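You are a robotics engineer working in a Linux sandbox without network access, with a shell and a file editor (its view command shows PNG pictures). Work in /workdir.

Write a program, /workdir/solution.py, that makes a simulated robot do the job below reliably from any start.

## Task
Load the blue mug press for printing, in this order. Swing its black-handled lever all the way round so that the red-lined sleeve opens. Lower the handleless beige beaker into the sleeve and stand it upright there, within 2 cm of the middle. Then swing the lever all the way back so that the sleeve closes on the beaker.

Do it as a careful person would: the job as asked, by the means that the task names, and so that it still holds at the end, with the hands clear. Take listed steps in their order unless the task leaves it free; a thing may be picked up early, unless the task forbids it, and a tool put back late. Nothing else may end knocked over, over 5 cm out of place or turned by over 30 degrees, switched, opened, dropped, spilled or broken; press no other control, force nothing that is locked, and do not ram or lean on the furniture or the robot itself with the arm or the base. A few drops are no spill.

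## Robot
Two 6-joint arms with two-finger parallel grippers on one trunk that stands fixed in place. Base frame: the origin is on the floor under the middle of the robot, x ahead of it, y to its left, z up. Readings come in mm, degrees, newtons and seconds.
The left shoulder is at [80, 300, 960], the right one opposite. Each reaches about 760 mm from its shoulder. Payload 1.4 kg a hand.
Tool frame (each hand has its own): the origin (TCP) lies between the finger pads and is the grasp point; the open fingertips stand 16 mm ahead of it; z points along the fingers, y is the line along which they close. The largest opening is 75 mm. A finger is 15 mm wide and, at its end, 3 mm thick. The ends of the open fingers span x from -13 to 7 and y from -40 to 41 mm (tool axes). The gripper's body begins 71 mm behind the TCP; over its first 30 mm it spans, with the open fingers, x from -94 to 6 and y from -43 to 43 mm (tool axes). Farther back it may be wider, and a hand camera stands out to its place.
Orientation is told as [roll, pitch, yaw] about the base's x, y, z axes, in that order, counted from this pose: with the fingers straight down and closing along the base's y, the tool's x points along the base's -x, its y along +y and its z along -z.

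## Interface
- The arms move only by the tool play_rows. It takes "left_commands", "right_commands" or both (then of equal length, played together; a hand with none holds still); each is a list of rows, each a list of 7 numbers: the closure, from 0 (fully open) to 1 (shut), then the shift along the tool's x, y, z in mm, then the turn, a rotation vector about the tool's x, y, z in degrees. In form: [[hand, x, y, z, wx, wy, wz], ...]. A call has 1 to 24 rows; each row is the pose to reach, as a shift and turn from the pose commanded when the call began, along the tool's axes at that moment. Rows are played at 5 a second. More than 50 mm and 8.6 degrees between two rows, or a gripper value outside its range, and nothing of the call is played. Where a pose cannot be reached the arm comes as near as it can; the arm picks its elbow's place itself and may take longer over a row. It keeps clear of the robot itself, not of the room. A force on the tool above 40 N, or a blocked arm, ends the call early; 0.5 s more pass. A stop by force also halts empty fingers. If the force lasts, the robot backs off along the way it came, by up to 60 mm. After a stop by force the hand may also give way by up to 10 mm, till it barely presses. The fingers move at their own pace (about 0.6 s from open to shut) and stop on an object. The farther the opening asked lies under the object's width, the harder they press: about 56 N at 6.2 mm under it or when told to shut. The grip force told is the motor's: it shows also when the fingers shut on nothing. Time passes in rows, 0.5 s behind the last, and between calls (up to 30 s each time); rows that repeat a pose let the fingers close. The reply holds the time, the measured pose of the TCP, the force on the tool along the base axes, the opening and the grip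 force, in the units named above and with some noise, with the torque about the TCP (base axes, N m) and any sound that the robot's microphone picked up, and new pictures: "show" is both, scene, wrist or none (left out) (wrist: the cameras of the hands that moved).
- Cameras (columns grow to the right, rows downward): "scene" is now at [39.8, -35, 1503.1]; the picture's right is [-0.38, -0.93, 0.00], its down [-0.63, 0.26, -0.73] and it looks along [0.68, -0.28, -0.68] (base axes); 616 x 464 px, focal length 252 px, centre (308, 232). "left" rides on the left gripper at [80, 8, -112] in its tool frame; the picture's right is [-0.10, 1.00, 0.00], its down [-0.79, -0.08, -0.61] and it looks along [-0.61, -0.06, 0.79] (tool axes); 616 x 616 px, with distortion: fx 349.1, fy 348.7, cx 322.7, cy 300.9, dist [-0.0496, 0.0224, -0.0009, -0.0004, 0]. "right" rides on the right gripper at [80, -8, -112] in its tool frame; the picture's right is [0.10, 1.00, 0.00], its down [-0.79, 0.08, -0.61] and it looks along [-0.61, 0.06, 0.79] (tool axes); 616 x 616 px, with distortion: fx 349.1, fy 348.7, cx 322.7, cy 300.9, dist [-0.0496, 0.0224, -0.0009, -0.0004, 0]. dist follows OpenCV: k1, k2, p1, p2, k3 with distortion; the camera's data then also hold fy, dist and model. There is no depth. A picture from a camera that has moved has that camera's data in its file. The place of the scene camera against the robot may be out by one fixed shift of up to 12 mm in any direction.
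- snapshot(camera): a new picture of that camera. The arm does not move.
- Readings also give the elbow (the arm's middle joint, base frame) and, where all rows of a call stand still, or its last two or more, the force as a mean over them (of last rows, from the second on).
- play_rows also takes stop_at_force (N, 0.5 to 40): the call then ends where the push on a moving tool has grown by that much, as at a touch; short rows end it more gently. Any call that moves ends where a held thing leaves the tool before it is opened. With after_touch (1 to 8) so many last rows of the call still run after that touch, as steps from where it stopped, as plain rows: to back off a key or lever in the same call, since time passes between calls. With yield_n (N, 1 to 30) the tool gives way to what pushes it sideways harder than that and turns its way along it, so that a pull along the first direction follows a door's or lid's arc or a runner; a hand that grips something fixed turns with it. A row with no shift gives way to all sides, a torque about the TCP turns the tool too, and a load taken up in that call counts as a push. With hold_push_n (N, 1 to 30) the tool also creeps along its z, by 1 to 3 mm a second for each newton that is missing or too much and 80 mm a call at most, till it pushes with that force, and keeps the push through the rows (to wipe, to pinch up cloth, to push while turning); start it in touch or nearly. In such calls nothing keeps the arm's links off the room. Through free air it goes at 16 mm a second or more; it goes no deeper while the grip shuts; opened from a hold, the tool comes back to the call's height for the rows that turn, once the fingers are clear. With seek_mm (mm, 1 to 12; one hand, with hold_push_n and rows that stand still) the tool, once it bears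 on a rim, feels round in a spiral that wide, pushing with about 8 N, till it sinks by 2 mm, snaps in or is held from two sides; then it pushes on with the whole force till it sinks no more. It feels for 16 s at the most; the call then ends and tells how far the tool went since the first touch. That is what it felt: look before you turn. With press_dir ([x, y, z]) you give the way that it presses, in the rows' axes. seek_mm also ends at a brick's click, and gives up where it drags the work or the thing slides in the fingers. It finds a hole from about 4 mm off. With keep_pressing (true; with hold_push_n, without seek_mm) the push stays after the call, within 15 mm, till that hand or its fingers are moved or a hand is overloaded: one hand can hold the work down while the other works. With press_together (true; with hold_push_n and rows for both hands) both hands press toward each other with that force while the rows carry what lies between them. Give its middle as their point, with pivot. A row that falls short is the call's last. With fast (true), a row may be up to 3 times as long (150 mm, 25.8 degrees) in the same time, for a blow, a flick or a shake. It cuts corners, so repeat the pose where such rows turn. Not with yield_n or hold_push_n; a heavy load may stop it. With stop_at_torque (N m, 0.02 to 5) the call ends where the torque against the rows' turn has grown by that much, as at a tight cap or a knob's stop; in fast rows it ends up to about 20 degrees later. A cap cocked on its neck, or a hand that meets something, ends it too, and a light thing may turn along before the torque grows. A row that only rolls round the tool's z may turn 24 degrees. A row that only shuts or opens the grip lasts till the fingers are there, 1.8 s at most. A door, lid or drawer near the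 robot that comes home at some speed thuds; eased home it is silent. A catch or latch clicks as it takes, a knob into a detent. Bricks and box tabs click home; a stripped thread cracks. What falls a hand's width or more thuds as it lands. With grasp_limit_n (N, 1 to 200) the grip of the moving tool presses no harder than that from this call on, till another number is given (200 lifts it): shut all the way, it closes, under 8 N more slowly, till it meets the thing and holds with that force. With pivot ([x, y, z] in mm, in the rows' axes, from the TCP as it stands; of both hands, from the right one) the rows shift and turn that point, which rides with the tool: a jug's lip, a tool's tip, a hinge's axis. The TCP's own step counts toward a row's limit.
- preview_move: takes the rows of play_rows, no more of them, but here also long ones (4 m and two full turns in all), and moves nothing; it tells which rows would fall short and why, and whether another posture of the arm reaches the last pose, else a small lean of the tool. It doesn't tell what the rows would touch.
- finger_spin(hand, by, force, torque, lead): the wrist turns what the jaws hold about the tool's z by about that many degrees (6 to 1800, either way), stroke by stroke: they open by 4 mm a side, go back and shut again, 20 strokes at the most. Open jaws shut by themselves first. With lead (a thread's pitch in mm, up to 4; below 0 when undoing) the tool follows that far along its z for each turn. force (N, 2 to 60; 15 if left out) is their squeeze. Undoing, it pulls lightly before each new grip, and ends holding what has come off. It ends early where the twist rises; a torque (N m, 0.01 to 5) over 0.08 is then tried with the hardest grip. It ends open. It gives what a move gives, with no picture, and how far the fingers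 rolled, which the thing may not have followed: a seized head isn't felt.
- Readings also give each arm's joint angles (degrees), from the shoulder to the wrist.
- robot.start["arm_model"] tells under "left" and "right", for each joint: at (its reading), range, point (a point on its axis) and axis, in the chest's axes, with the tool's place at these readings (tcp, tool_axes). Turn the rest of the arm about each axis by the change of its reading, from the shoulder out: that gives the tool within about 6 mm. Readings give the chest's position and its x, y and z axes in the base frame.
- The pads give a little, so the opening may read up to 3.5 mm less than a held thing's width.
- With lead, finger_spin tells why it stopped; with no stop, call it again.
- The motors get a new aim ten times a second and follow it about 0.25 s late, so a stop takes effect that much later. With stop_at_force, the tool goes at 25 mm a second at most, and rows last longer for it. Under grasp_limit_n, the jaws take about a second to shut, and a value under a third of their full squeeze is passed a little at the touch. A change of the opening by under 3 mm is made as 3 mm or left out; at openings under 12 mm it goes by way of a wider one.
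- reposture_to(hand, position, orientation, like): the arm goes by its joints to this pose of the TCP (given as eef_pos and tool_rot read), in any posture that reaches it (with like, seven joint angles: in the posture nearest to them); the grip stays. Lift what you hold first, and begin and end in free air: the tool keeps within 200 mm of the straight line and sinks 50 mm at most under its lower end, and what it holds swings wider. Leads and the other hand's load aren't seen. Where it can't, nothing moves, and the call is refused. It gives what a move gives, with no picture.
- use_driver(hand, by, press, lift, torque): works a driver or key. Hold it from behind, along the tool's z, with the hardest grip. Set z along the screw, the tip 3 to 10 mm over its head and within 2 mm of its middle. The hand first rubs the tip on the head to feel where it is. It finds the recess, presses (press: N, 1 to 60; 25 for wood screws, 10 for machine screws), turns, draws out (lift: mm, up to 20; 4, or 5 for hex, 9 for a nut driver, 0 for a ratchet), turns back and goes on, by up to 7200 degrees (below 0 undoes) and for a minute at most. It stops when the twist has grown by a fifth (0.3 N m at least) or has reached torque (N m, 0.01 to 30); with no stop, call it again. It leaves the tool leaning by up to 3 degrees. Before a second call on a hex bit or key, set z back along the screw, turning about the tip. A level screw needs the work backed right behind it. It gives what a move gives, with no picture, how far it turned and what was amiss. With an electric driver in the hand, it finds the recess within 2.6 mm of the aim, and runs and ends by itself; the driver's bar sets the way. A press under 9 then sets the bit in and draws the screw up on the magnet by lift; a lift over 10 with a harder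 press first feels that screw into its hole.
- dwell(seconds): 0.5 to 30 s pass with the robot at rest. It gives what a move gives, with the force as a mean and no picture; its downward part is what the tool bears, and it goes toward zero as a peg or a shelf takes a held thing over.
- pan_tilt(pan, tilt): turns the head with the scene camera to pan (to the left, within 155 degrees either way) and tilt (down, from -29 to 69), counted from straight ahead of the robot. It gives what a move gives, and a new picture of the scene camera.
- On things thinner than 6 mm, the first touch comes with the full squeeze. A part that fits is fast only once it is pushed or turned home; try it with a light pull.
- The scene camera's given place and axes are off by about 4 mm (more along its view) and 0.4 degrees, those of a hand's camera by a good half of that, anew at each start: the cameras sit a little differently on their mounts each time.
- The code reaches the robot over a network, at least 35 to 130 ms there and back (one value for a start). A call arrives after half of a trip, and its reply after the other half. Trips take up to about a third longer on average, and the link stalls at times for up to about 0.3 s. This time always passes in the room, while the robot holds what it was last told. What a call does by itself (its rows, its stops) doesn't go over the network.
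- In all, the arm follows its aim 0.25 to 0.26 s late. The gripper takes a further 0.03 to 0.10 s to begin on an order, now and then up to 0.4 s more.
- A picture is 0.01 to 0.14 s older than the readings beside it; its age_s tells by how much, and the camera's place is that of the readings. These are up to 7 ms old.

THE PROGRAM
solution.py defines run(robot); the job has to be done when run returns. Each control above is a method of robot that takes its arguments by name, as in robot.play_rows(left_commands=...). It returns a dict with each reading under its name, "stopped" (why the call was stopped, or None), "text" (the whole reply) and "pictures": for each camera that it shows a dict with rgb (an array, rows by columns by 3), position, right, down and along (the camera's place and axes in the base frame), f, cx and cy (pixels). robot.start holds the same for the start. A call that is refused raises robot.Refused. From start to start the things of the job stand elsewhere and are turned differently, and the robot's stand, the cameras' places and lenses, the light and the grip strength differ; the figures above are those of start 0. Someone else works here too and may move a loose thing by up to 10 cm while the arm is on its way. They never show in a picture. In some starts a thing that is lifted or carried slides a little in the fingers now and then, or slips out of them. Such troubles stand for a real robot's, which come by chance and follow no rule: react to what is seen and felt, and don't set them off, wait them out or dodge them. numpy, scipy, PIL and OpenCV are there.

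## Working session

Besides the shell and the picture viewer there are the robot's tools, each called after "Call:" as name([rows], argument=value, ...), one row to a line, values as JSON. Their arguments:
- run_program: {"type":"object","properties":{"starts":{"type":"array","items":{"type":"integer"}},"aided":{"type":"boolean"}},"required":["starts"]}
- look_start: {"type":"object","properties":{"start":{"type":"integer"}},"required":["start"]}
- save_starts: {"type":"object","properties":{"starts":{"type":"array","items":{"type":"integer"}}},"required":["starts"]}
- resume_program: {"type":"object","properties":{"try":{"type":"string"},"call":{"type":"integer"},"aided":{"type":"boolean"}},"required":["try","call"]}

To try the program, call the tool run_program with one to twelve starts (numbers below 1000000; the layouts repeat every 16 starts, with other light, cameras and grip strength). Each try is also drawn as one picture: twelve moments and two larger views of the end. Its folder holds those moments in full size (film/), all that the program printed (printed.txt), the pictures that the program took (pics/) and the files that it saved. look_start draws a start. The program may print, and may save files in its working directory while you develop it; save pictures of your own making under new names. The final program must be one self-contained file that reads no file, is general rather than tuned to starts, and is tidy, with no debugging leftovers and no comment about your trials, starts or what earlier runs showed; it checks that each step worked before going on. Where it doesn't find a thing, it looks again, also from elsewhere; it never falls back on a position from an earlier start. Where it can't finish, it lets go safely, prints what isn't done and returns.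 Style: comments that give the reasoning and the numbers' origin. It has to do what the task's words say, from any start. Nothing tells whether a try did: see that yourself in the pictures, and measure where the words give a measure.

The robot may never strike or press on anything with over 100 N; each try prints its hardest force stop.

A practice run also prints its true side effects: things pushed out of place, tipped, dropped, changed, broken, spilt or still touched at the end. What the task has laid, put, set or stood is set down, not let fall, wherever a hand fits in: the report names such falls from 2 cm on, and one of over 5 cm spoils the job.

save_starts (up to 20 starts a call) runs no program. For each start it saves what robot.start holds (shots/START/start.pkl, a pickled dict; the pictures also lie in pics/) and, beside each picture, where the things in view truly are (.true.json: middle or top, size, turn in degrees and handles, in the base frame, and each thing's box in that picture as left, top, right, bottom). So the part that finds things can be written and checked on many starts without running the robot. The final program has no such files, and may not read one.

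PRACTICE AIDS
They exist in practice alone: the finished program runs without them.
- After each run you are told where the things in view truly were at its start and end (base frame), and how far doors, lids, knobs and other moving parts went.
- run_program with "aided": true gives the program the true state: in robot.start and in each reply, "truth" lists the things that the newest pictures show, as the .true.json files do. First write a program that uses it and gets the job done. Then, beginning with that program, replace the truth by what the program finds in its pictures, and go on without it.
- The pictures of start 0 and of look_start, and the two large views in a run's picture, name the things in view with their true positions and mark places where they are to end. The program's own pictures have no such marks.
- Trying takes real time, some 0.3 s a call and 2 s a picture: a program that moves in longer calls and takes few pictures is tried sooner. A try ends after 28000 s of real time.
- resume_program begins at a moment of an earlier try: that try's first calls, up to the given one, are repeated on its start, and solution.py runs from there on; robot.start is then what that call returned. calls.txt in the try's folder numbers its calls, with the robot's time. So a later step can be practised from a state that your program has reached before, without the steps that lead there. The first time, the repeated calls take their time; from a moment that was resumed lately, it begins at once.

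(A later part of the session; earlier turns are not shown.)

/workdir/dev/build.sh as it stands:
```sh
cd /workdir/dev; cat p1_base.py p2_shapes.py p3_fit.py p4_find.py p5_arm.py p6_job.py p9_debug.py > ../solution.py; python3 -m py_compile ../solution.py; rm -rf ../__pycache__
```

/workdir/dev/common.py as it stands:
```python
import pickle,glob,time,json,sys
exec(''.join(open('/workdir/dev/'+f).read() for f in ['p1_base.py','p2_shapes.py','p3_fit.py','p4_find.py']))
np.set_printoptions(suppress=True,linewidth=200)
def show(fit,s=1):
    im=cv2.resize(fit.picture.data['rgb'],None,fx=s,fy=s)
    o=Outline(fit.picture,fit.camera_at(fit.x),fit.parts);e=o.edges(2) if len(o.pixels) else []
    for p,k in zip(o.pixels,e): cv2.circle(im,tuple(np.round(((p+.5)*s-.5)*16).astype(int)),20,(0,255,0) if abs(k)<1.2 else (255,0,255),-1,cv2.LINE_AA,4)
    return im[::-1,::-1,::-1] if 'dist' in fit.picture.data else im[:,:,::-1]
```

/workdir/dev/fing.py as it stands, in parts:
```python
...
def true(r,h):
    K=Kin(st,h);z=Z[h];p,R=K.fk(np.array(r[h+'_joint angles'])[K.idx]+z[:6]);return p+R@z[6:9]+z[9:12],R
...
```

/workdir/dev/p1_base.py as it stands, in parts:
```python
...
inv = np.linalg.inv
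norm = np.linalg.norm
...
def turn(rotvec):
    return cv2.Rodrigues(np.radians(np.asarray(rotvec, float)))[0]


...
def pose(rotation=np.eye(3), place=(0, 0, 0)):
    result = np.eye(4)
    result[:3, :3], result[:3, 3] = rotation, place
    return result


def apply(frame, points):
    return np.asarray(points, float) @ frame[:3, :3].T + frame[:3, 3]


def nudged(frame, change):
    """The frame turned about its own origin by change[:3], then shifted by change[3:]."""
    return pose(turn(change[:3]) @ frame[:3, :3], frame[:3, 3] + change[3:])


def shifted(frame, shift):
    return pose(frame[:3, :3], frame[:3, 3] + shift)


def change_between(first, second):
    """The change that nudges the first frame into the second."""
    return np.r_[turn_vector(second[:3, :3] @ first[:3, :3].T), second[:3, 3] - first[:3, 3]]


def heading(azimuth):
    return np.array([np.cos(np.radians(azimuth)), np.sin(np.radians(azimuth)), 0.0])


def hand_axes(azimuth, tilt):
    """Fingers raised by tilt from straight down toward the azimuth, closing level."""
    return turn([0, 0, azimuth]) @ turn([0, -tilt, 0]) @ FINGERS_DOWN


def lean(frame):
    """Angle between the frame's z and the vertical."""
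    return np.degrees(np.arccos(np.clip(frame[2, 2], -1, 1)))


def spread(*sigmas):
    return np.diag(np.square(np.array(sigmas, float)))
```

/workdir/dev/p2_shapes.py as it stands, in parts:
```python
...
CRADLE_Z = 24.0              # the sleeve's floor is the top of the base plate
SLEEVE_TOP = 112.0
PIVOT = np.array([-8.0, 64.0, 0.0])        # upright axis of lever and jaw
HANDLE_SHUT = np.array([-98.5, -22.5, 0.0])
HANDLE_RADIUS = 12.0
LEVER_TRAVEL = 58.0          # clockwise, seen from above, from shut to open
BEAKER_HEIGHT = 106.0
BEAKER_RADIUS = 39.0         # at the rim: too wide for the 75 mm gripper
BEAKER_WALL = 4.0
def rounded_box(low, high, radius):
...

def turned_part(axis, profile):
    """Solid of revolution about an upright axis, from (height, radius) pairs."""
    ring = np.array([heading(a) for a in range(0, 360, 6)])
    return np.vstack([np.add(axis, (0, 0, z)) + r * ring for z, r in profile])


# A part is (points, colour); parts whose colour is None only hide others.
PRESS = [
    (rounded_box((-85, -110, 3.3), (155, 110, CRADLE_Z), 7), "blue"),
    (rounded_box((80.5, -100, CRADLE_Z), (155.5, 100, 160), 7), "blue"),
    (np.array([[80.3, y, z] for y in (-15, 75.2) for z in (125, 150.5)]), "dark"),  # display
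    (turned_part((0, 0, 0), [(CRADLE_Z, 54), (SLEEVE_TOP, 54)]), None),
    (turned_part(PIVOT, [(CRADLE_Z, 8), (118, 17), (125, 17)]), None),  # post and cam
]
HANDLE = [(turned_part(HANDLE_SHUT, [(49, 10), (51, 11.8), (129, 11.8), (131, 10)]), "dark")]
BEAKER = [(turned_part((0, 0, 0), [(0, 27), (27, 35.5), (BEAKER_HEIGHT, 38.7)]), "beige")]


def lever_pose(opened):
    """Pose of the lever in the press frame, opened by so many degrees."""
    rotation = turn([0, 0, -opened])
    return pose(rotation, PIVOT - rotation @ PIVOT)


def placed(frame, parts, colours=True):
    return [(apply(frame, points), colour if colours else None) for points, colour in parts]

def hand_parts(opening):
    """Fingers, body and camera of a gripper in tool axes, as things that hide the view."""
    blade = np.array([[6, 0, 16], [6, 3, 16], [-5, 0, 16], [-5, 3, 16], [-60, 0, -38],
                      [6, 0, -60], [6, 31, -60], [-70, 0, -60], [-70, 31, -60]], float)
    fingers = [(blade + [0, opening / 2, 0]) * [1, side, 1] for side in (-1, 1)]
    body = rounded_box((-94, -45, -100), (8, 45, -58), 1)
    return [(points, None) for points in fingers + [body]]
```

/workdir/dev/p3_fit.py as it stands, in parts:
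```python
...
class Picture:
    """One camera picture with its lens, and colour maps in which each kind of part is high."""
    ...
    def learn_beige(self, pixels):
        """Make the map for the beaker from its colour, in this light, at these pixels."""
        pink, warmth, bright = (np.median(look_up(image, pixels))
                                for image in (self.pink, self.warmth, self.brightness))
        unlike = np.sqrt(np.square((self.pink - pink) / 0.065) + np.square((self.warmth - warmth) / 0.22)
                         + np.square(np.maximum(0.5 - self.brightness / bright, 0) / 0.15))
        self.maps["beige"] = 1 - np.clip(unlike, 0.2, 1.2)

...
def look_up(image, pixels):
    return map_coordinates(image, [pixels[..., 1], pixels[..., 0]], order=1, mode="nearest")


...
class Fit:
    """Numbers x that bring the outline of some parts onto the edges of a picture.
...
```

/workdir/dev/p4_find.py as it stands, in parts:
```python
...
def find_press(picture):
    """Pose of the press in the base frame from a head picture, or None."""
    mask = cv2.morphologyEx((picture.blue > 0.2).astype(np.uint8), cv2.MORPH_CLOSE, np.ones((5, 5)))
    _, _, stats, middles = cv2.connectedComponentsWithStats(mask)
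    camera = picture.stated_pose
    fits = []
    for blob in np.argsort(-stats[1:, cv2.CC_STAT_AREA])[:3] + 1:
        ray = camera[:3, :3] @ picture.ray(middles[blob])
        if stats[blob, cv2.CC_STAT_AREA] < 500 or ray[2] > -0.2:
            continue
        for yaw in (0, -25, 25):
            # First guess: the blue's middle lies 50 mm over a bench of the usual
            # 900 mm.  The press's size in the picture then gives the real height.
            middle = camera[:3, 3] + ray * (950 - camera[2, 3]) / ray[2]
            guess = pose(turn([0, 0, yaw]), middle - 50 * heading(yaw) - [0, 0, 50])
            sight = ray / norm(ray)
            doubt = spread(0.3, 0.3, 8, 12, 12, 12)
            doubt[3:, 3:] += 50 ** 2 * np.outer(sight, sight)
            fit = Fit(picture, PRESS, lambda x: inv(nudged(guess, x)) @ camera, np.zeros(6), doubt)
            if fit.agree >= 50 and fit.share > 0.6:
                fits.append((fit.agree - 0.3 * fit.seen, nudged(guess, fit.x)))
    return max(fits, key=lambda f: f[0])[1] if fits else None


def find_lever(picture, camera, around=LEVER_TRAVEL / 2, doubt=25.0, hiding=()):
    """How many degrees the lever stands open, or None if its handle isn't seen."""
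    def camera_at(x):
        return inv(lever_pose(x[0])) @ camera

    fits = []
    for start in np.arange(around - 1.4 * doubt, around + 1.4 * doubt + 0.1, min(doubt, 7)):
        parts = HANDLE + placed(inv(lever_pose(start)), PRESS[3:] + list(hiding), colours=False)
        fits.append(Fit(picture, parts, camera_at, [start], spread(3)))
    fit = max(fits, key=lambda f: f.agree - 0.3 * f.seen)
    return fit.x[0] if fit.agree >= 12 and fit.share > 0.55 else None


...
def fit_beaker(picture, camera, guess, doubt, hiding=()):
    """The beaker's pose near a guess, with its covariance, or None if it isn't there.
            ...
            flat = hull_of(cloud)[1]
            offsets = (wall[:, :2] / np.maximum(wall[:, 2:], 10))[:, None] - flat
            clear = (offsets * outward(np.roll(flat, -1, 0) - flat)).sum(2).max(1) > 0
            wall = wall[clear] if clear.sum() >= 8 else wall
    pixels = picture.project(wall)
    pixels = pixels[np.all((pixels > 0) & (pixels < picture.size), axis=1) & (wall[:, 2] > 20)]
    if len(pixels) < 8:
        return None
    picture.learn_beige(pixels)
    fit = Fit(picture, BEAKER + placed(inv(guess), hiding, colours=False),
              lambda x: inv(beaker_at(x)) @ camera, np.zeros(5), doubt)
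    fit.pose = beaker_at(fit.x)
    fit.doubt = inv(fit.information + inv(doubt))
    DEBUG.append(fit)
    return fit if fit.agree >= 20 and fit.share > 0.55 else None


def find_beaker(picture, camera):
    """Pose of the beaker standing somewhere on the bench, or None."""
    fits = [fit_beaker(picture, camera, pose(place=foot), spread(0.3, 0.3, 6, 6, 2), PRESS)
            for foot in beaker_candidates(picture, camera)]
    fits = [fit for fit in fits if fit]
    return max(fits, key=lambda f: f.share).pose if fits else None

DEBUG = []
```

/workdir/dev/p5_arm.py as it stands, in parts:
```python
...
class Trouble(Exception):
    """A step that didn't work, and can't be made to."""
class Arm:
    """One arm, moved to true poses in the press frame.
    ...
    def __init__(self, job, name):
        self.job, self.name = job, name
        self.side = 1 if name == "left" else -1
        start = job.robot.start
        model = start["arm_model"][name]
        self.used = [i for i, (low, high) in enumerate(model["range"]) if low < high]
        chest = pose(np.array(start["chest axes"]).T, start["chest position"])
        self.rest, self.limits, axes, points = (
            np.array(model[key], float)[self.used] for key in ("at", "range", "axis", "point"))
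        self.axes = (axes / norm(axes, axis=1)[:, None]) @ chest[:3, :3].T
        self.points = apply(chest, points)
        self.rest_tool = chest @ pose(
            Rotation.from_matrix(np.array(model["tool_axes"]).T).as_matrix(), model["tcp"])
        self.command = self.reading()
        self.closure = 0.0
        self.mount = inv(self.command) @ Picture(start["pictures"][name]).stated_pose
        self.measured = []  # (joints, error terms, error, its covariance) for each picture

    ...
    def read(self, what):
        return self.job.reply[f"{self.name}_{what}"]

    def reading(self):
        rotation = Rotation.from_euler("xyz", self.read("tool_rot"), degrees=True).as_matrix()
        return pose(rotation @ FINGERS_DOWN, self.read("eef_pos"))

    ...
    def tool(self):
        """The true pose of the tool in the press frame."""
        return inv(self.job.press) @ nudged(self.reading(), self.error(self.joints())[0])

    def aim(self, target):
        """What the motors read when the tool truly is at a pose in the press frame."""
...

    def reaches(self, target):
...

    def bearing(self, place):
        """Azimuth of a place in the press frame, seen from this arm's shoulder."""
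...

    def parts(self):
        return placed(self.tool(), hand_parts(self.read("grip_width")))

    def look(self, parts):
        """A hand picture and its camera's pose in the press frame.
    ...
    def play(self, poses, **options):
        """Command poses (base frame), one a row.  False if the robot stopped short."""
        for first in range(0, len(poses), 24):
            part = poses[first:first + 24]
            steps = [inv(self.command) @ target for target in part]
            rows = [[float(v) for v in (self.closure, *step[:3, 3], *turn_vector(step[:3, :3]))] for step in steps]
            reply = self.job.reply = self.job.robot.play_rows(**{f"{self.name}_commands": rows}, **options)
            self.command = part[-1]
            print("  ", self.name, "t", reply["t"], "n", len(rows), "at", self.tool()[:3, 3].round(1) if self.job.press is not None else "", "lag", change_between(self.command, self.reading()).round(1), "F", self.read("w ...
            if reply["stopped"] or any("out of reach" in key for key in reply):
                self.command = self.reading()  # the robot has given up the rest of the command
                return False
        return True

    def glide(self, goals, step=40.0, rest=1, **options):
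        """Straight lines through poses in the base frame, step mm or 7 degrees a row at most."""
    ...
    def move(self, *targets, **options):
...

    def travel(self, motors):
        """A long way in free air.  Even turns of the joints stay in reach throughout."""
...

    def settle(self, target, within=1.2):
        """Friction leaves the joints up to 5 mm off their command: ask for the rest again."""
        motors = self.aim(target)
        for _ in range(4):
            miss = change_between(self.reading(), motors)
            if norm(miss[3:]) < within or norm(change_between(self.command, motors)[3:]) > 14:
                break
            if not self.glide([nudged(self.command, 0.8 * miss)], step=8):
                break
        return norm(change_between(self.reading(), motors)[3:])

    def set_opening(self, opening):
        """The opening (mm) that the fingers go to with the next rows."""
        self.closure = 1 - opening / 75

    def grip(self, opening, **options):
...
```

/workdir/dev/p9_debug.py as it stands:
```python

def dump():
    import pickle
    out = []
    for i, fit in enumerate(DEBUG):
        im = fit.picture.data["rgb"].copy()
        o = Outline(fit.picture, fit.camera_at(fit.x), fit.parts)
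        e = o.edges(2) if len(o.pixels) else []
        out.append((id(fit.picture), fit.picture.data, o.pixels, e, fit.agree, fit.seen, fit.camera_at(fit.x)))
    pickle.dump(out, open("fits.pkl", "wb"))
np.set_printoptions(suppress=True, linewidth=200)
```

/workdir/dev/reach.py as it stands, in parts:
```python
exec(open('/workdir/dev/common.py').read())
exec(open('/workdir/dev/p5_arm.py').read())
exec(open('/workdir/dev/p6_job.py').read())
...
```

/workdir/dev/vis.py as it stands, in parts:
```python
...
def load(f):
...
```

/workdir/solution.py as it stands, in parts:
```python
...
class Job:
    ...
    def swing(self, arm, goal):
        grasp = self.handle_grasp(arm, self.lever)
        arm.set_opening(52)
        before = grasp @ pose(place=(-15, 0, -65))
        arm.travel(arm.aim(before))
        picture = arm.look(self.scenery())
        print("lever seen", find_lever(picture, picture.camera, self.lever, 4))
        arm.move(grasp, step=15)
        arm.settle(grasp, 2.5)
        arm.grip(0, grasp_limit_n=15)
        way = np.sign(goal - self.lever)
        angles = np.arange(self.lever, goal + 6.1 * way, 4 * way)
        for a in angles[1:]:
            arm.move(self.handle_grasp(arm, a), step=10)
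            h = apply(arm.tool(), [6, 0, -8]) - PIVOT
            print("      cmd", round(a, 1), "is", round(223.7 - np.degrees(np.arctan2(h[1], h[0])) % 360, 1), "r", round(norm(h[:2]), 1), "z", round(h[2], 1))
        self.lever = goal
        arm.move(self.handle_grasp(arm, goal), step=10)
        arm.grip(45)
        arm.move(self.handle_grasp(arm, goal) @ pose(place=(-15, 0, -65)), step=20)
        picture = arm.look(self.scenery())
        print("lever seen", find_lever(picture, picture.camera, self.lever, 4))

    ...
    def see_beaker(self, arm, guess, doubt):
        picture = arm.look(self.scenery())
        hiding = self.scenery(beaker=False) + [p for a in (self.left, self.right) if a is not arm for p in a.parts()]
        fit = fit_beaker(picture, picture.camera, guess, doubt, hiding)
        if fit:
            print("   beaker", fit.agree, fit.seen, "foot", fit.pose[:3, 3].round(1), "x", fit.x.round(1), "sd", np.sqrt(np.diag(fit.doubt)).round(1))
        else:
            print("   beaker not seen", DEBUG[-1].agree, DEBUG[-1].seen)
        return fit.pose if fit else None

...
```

```bash
cd /workdir/dev && cp -r /workdir/dev /workdir/dev_v1 && python3 - <<'E'
import re
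s=open('p2_shapes.py').read()
s=s.replace('''def turned_part(axis, profile):
    """Solid of revolution about an upright axis, from (height, radius) pairs."""
    ring = np.array([heading(a) for a in range(0, 360, 6)])
    return np.vstack([np.add(axis, (0, 0, z)) + r * ring for z, r in profile])
''','''def turned_part(axis, profile, arc=(0, 360)):
    """Solid of revolution about an upright axis, from (height, radius) pairs."""
    ring = np.array([heading(a) for a in range(*arc, 6)])
    return np.vstack([np.add(axis, (0, 0, z)) + r * ring for z, r in profile])


def lever_pose(opened):
    """Pose of the lever in the press frame, opened by so many degrees."""
    rotation = turn([0, 0, -opened])
    return pose(rotation, PIVOT - rotation @ PIVOT)


def placed(frame, parts, colours=True):
    return [(apply(frame, points), colour if colours else None) for points, colour in parts]
''')
a=s.index('# A part is (points')
b=s.index('def hand_parts')
s=s[:a]+'''# A part is (points, colour); parts whose colour is None only hide others.
SLEEVE_WALL = [(z, r) for z in (CRADLE_Z, SLEEVE_TOP) for r in (44, 54)]
PRESS = [
    (rounded_box((-85, -110, 3.3), (155, 110, CRADLE_Z), 7), "blue"),
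    (rounded_box((80.5, -100, CRADLE_Z), (155.5, 100, 160), 7), "blue"),
    (np.array([[80.3, y, z] for y in (-15, 75.2) for z in (125, 150.5)]), "dark"),  # display
    (turned_part((0, 0, 0), SLEEVE_WALL, (-52, 84)), None),             # the sleeve's fixed half
    (turned_part(PIVOT, [(CRADLE_Z, 8), (118, 17), (125, 17)]), None),  # post and cam
]
# The sleeve's front half, the jaw, swings with the lever; the two halves make
# one circle when the lever is 14 degrees short of shut.
LEVER = [
    (turned_part(HANDLE_SHUT, [(49, 10), (51, 11.8), (129, 11.8), (131, 10)]), "dark"),
    (apply(lever_pose(-14), turned_part((0, 0, 0), SLEEVE_WALL, (100, 230))), None),
]
BEAKER = [(turned_part((0, 0, 0), [(0, 27), (27, 35.5), (BEAKER_HEIGHT, 38.7)]), "beige")]


'''+s[b:]
open('p2_shapes.py','w').write(s)

s=open('p4_find.py').read()
s=s.replace('fit = Fit(picture, PRESS, lambda x','fit = Fit(picture, PRESS + LEVER[1:], lambda x')
s=s.replace('parts = HANDLE + placed(','parts = LEVER + placed(')
s=s.replace('''    picture.learn_beige(pixels)
''','''    picture.learn_beige(pixels)
    print("      pink", round(float(np.median(look_up(picture.pink, pixels)) - np.median(picture.pink)), 3))
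''')
open('p4_find.py','w').write(s)

s=open('p5_arm.py').read()
a=s.index('    def settle(self')
b=s.index('    def set_opening')
s=s[:a]+'''    def shift(self, change, **options):
        """Move by a change in the base frame's axes, whatever the hand now lags behind."""
        return self.glide([nudged(self.command, change)], **options)

    def settle(self, target, within=2.0, step=10.0):
        """Friction and a load leave the hand up to 2 cm off its command: ask for the rest again.

        The arm pushes with about 1 N for each mm that it is held back, so the
        command goes no more than 28 mm past the target.
        """
        motors = self.aim(target)
        for gain in (1, 0.8, 0.8, 0.8, 0.8):
            miss = change_between(self.reading(), motors)
            if norm(miss[3:]) < within and norm(miss[:3]) < 0.6 * within:
                break
            past = change_between(motors, nudged(self.command, gain * miss))
            past *= min(1, 28 / norm(past[3:]), 6 / norm(past[:3]))
            if not self.glide([nudged(motors, past)], step=step):
                return False
        return True

'''+s[b:]
open('p5_arm.py','w').write(s)
E
cat > p6_job.py <<'E'

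# ---------------------------------------------------------------------------
# The job
# ---------------------------------------------------------------------------

# The beaker goes 1 mm behind the sleeve's middle: 5 mm clear of the fixed half,
# and near enough to it that the closing jaw doesn't tip it on the way there.
IN_SLEEVE = np.array([1.0, 0.0, CRADLE_Z])
CARRY_Z = SLEEVE_TOP + 8     # height of the carried beaker's foot
SAG = 14.0                   # the loaded hand has to be asked this much higher
UP = np.array([0, 0, 1.0])


def upright(place, azimuth):
    return pose(turn([0, 0, azimuth]), place)


def facing(frame, azimuth):
    """The same round beaker, with its frame spun about its axis so that x points along the azimuth."""
    side = np.cross(frame[:3, 2], heading(azimuth))
    side /= norm(side)
    return pose(np.c_[np.cross(side, frame[:3, 2]), side, frame[:3, 2]], frame[:3, 3])


def pinch(tilt):
    """Tool pose, in the beaker's frame, that takes its right wall with the fingers along x.

    The slanting inner finger lies along a chord of the wall, which stays under
    35 mm long so that the pads are not held far from the wall between its ends.
    """
    dip = min(20.0, 30 / np.tan(np.radians(tilt)))  # of the fingertip's lower corner, under the rim
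    behind, ahead = dip * np.tan(np.radians(tilt)), 11 * np.cos(np.radians(tilt))
    inner = np.sqrt((BEAKER_RADIUS - BEAKER_WALL) ** 2 - ((behind + ahead) / 2) ** 2)
    corner = np.array([(behind - ahead) / 2, -(inner + BEAKER_RADIUS) / 2, BEAKER_HEIGHT - dip])
    axes = hand_axes(0, tilt)
    return pose(axes, corner - axes @ [6, 0, 16])


class Job:
    def __init__(self, robot):
        self.robot, self.reply = robot, robot.start
        self.press = None    # in the base frame
        self.lever = 0.0     # degrees open
        self.beaker = None   # pose of its foot in the press frame
        self.left, self.right = self.arms = Arm(self, "left"), Arm(self, "right")

    # Looking ----------------------------------------------------------------

    def scenery(self, beaker=True):
        parts = PRESS + placed(lever_pose(self.lever), LEVER)
        return parts + (placed(self.beaker, BEAKER, False) if beaker and self.beaker is not None else [])

    def park(self, arm):
        """Beside the trunk and over the bench's height, out of the head camera's way."""
        if not arm.parked:
            arm.travel(pose(hand_axes(10 * arm.side, 35), (320, 370 * arm.side, 1100)))
        arm.parked = True

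    def head_picture(self, pan, tilt):
        self.reply = self.snap = self.robot.pan_tilt(pan=pan, tilt=tilt)
        self.truth()
        return Picture(self.reply["pictures"]["scene"])

    def survey(self):
        for arm in self.arms:  # the hands start low, close to the bench's edge
            arm.glide([shifted(arm.command, (-50, 0, 40)), shifted(arm.command, (-50, 0, 130))], rest=0)
            self.park(arm)
        for pan, tilt in ((0, 47), (15, 42), (-20, 42), (45, 40), (-50, 40)):
            picture = self.head_picture(pan, tilt)
            self.press = find_press(picture)
            if self.press is not None:
                camera = inv(self.press) @ picture.stated_pose
                self.lever = find_lever(picture, camera) or 0.0
                self.beaker = find_beaker(picture, camera)
                print("press", self.press[:3, 3], "lever", self.lever, "beaker", self.beaker is not None and self.beaker[:3, 3])
                return
        raise Trouble("the mug press is not to be seen")

    def view_from_hand(self, arm, place, distance=320.0):
        """A hand picture from high over everything, with the place just under the fingers."""
        azimuth = arm.bearing(place)
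        for tilt in range(36, 80, 3):
            axes = hand_axes(azimuth, tilt)
            view = pose(axes, place - distance * axes @ [-0.25, 0, 0.97] - axes @ arm.mount[:3, 3])
            if arm.reaches(view):
                break
        arm.travel(arm.aim(view))
        return arm.look(self.scenery())

    def view_press(self, arm):
        """Look at the press, which also tells where this hand truly is."""
        for place in ((-25, 15, 70), (-25, -25 * arm.side, 90), (-45, 45 * arm.side, 80)):
            picture = self.view_from_hand(arm, np.array(place, float))
            if picture.located:
                return picture
        raise Trouble(f"the {arm.name} hand's camera doesn't find the press")

    def truth(self):
        for t in self.snap.get("truth", []):
            if "beaker" in t["name"] or "clamp" in t["name"]:
                print("      TRUE", t["name"], t["centre"], t.get("tilt"), t.get("now"))

    # The lever --------------------------------------------------------------

    def handle_grasp(self, arm, opened):
        """The fingers round the top of the handle, over the lever's steel arm and spring.

        They point along the arm as far as they can while staying within 35
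        degrees of the lever, so that it is pushed by a pad, not pulled by friction.
        """
        handle = apply(lever_pose(opened), HANDLE_SHUT)
        inward = np.degrees(np.arctan2(*(PIVOT - handle)[1::-1]))
        axes = hand_axes(inward + np.clip(arm.bearing(handle) - inward, -35, 35), 65)
        return pose(axes, handle + 117 * UP - axes @ [6, 0, -8])

    def lever_in_hand(self, arm):
        """The lever's angle by the place of the hand that holds it."""
        now, shut = apply(arm.tool(), [6, 0, -8]) - PIVOT, HANDLE_SHUT - PIVOT
        return np.degrees(np.arctan2(np.cross(now, shut)[2], now[:2] @ shut[:2]))

    def see_lever(self, arm, picture):
        """Measure the lever's angle, near where it was if it is there; look again if need be."""
        hiding = [] if self.beaker is None else placed(self.beaker, BEAKER)
        for _ in range(3):
            for around, doubt in ((self.lever, 4), (LEVER_TRAVEL / 2, 25)):
                opened = find_lever(picture, picture.camera, around, doubt, hiding)
                if opened is not None:
                    self.lever = opened
                    print("lever seen", round(opened, 1))
                    self.truth()
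                    return
            picture = self.view_press(arm)
        raise Trouble("the lever's handle is not to be seen")

    def face_handle(self, arm):
        """Stand 65 mm before the handle with open fingers, and measure the lever from there."""
        arm.set_opening(52)
        arm.move(self.handle_grasp(arm, self.lever) @ pose(place=(-15, 0, -65)), step=25)
        self.see_lever(arm, arm.look(self.scenery()))

    def push_lever(self, arm, goal):
        """Take the handle and lead it along its arc until it comes up against its stop."""
        grasp = self.handle_grasp(arm, self.lever)
        arm.move(grasp, step=15)
        arm.settle(grasp, within=3)
        # A light grip lets the round handle turn between the pads.
        if arm.grip(0, grasp_limit_n=15) > HANDLE_RADIUS:
            way = np.sign(goal - self.lever)
            arc = np.linspace(self.lever, goal + 3 * way, int(abs(goal - self.lever) / 3) + 2)
            free = arm.move(*(self.handle_grasp(arm, angle) for angle in arc[1:]), step=10)
            # The soft arm trails by 4 to 8 degrees, so lead on in steps of 3 until
            # the lever no longer follows: by 15 at most, which is about 20 N.
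            for past in range(6, 16, 3) if free else ():
                before = self.lever_in_hand(arm)
                free = arm.move(self.handle_grasp(arm, goal + past * way), step=10)
                now = self.lever_in_hand(arm)
                print("      past", past, "is", round(now, 1))
                if not free or (way * (now - before) < 1 and way * (goal - now) < 3):
                    break
            arm.move(self.handle_grasp(arm, self.lever_in_hand(arm) + 1.5 * way), step=10)  # ease off
            self.lever = np.clip(self.lever_in_hand(arm), 0, LEVER_TRAVEL)
        arm.grip(52)

    def swing_lever(self, goal):
        arm = next((arm for arm in self.arms if all(
            arm.reaches(self.handle_grasp(arm, angle)) for angle in (-8, 30, LEVER_TRAVEL + 8))), None)
        if arm is None:
            raise Trouble("neither arm reaches the lever")
        self.see_lever(arm, self.view_press(arm))
        self.face_handle(arm)
        for _ in range(4):
            before = self.lever
            self.push_lever(arm, goal)
            self.face_handle(arm)
            # The pictures are good to about a degree; where they say a little
            # more, a second push that moves nothing shows that it is the stop.
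            short = abs(self.lever - goal)
            if short < 1.2 or (short < 3 and abs(self.lever - before) < 0.7):
                return arm
        raise Trouble(f"the lever stays {short:.0f} degrees short of its stop")

    # The beaker -------------------------------------------------------------

    def locate_beaker(self):
        """Find the beaker afresh: with the head, then from elsewhere with each hand."""
        self.beaker = None
        for arm in self.arms:
            self.park(arm)
        ahead = np.degrees(np.arctan2(*self.press[1::-1, 3]))
        for pan, tilt in ((ahead - 12, 47), (ahead - 28, 52), (ahead + 15, 45)):
            picture = self.head_picture(round(pan), tilt)
            self.beaker = find_beaker(picture, inv(self.press) @ picture.stated_pose)
            if self.beaker is not None:
                print("beaker at", self.beaker[:3, 3].round(1))
                return
        for arm, place in ((self.right, (-50, -200, 60)), (self.left, (-50, 150, 60))):
            self.view_press(arm)
            picture = self.view_from_hand(arm, np.array(place, float), 360)
            self.beaker = find_beaker(picture, picture.camera)
            self.park(arm)
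            if self.beaker is not None:
                return
        raise Trouble("the beaker is not to be seen")

    def see_beaker(self, arm, doubt, picture=None):
        """Correct the beaker's pose by a hand picture; False if it isn't where it was thought."""
        picture = picture or arm.look(self.scenery())
        fit = fit_beaker(picture, picture.camera, self.beaker, doubt, self.scenery(beaker=False))
        if fit:  # what is measured well is its pose against the hand
            self.beaker = arm.tool() @ arm.mount @ inv(picture.camera) @ fit.pose
            print("   beaker", fit.agree, fit.seen, "foot", self.beaker[:3, 3].round(1), "lean", lean(self.beaker).round(1), "x", fit.x.round(1))
        else:
            print("   beaker not seen", DEBUG[-1].agree, DEBUG[-1].seen)
        self.truth()
        return fit is not None

    def route(self, arm, goal, grasp):
        """Beaker poses from high over where it stands to high over the goal, or None if out of reach.

        It rises straight if it can, else drawn toward the press's free front corner.
        """
        def reached(frame, higher=0.0):
            return arm.reaches(shifted(frame, higher * UP) @ grasp)

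        start = self.beaker[:3, 3]
        # At the sleeve the fingers have to stand in its gap, and the camera clear of the lever.
        azimuth = np.clip(arm.bearing(goal), -10, 12) if goal is IN_SLEEVE else arm.bearing(goal)
        over = upright([*goal[:2], CARRY_Z], azimuth)
        if reached(upright(start, arm.bearing(start)), 25 + SAG) and reached(over, SAG):
            for share in (0, 0.2, 0.4, 0.6):
                place = np.r_[start[:2] + share * ((-80, -110) - start[:2]), CARRY_Z]
                if reached(upright(place, arm.bearing(place)), SAG):
                    return upright(place, arm.bearing(place)), over
        return None

    def plan(self):
        """The arm, goal and hand tilt for the next carry; the steeper the hand, the deeper its pinch."""
        for tilt in range(56, 73, 2):
            for arm in (self.right, self.left):
                if self.route(arm, IN_SLEEVE, pinch(tilt)):
                    return arm, IN_SLEEVE, tilt
        raise Trouble("neither arm reaches the beaker")

    def take_beaker(self, arm, tilt):
        """Pinch the beaker's wall, looking on the way because it may have been moved."""
        azimuth = arm.bearing(self.beaker[:3, 3])

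        def grasp(higher=0.0, back=0.0):
            return shifted(facing(self.beaker, azimuth) @ pinch(tilt), higher * UP - back * heading(azimuth))

        arm.set_opening(28)
        arm.travel(arm.aim(grasp(60, 60)))
        if not self.see_beaker(arm, spread(1.5, 1.5, 8, 8, 5)):
            return False
        arm.move(grasp(32), step=20)
        if self.see_beaker(arm, spread(1.5, 1.5, 4, 4, 3)):
            arm.settle(grasp(32), within=4)
            arm.settle(grasp(), step=8)
            if self.see_beaker(arm, spread(1.5, 1.5, 3, 3, 3)):
                miss = change_between(arm.tool(), grasp())
                print("   pinch miss", miss.round(1))
                if norm(miss[3:]) < 7:
                    arm.settle(grasp(), step=8)
                    if arm.grip(0, grasp_limit_n=200) > 1:
                        return True
                    arm.grip(28)
        arm.shift([0, 0, 0, 0, 0, 60], step=15)
        return False

    def carry_to(self, arm, target, within, step):
        """Bring the held beaker to a pose, then see how it now sits in the fingers."""
        hold = inv(arm.tool()) @ self.beaker
        arm.settle(target @ inv(hold), within, step)
        self.beaker = arm.tool() @ hold
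        seen = self.see_beaker(arm, spread(3, 3, 3, 3, 3)) or self.see_beaker(arm, spread(10, 10, 8, 8, 8))
        print("   hold", change_between(pinch(self.tilt), inv(self.beaker) @ arm.tool()).round(1))
        return seen and arm.read("grip_width") > 0.5

    def set_down(self, arm, floor):
        """Lower the beaker in steps of 3 mm until it no longer sinks, and let go."""
        hold = inv(arm.tool()) @ self.beaker
        heights = [self.beaker[2, 3]]
        for _ in range(14):
            arm.shift([0, 0, 0, 0, 0, -3])
            self.beaker = arm.tool() @ hold
            heights.append(self.beaker[2, 3])
            if len(heights) > 3 and heights[-4] - heights[-1] < 2 and heights[-1] < floor + 5:
                break
        print("   heights", np.round(heights, 1))
        arm.grip(22)
        arm.shift([0, 0, 0, 0, 0, 60], step=10)

    def carry(self, arm, goal, tilt):
        self.tilt = tilt
        high, over = self.route(arm, goal, pinch(tilt)) or (None, None)
        self.beaker = facing(self.beaker, np.degrees(np.arctan2(*arm.tool()[1::-1, 2])))
        stages = [(shifted(self.beaker, 25 * UP), 12, 8), (high, 12, 15), (over, 4, 15),
                  (shifted(over, -40 * UP), 3, 10), (pose(over[:3, :3], goal + 12 * UP), 2.5, 8)]
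        for target, within, step in stages:
            if not self.carry_to(arm, target, within, step):
                print("LOST")
                arm.grip(28)
                arm.shift([0, 0, 0, 0, 0, 60], step=15)
                return False
        self.set_down(arm, goal[2])
        return True

    def beaker_stands(self, arm):
        """Whether a look from outside shows the beaker upright in the middle of the sleeve."""
        self.beaker = pose(place=IN_SLEEVE)
        return (self.see_beaker(arm, spread(2, 2, 5, 5, 2), self.view_press(arm))
                and norm(self.beaker[:2, 3]) < 14 and lean(self.beaker) < 8)

    def load_beaker(self):
        for _ in range(6):
            self.locate_beaker()
            arm, goal, tilt = self.plan()
            print("PLAN", arm.name, goal, tilt)
            if not arm.measured:
                self.view_press(arm)
            if self.take_beaker(arm, tilt) and self.carry(arm, goal, tilt) and goal is IN_SLEEVE:
                if self.beaker_stands(arm):
                    return self.park(arm)
        raise Trouble("the beaker doesn't stand in the sleeve")


def run(robot):
    job = Job(robot)
    try:
        job.survey()
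        job.swing_lever(LEVER_TRAVEL)
        job.load_beaker()
        arm = job.swing_lever(0.0)
        print("stands", job.beaker_stands(arm))
        job.park(arm)
        job.head_picture(0, 47)
        print("Done")
    except Trouble as trouble:
        print("Not done:", trouble)
    finally:
        dump()
E
python3 - <<'E'
s=open('/workdir/dev/p5_arm.py').read()
s=s.replace("        self.closure = 0.0\n","        self.closure = 0.0\n        self.parked = False\n")
s=s.replace('''        for first in range(0, len(poses), 24):
''','''        self.parked = False
        for first in range(0, len(poses), 24):
''')
open('/workdir/dev/p5_arm.py','w').write(s)
E
sh build.sh; cat > reach2.py <<'E'
exec(open('/workdir/dev/common.py').read())
exec(open('/workdir/dev/p5_arm.py').read())
exec(open('/workdir/dev/p6_job.py').read())
for s in range(16):
    class R: start=pickle.load(open(f'/workdir/shots/{s}/start.pkl','rb'))
    T={t['name']:t for c in ('scene','left','right') for t in json.load(open(f'/workdir/shots/{s}/pics/000_{c}.true.json'))['things']}
    job=Job(R); job.press=pose(place=np.add(T['mug press']['centre'],(-35,0,-80)))
    b=np.array(T['bisque beaker']['centre'])-job.press[:3,3]-[0,0,53]
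    out=[]
    for d in [(0,0)]+[100*heading(a)[:2] for a in range(0,360,45)]:
        job.beaker=pose(place=b+[*d,0])
        try: a,g,t=job.plan(); out.append(f'{a.name[0]}{t}')
        except Trouble: out.append('---')
    print(s,job.press[:2,3],b[:2],out,[[arm.reaches(job.handle_grasp(arm,a)) for a in (-15,30,73)] for arm in job.arms])
E
time python3 reach2.py
```

```text
0 [598.   0.] [ -70. -220.] ['r60', 'r60', 'r60', 'r60', 'r60', 'r60', 'r60', 'r60', 'r60'] [[np.True_, np.True_, np.True_], [np.True_, np.True_, np.True_]]
1 [598. -50.] [ -38. -251.] ['r56', 'r56', 'r56', 'r56', 'r56', 'r56', 'r56', 'r56', 'r56'] [[np.False_, np.True_, np.True_], [np.True_, np.True_, np.True_]]
2 [598.  50.] [-136. -293.] ['l62', 'r66', 'l62', 'l62', 'l62', 'l62', 'r66', 'r66', 'r66'] [[np.True_, np.True_, np.True_], [np.True_, np.True_, np.True_]]
3 [598.   0.] [-147. -224.] ['r60', 'r60', 'r60', 'r60', 'r60', 'r60', 'r60', 'r60', 'r60'] [[np.True_, np.True_, np.True_], [np.True_, np.True_, np.True_]]
4 [598.  50.] [ -66. -213.] ['l62', 'r66', 'l62', 'l62', 'l62', 'l62', 'l62', 'r66', 'r66'] [[np.True_, np.True_, np.True_], [np.True_, np.True_, np.True_]]
5 [648. 150.] [ -88. -286.] ['l60', '---', 'l62', 'l60', 'l60', 'l60', 'l60', '---', '---'] [[np.True_, np.True_, np.True_], [np.True_, np.True_, np.False_]]
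6 [598.  50.] [ -50. -257.] ['r66', 'r66', 'r66', 'l62', 'l62', 'l62', 'r66', 'r66', 'r66'] [[np.True_, np.True_, np.True_], [np.True_, np.True_, np.True_]]
7 [648. 150.] [ -76. -291.] ['l62', '---', 'l66', 'l60', 'l60', 'l60', 'l62', '---', '---'] [[np.True_, np.True_, np.True_], [np.True_, np.True_, np.False_]]Traceback (most recent call last):
  File "/workdir/dev/reach2.py", line 7, in <module>
    job=Job(R); job.press=pose(place=np.add(T['mug press']['centre'],(-35,0,-80)))
                                            ~^^^^^^^^^^^^^
KeyError: 'mug press'

real	0m14.097s
user	0m13.991s
sys	0m0.191s
```

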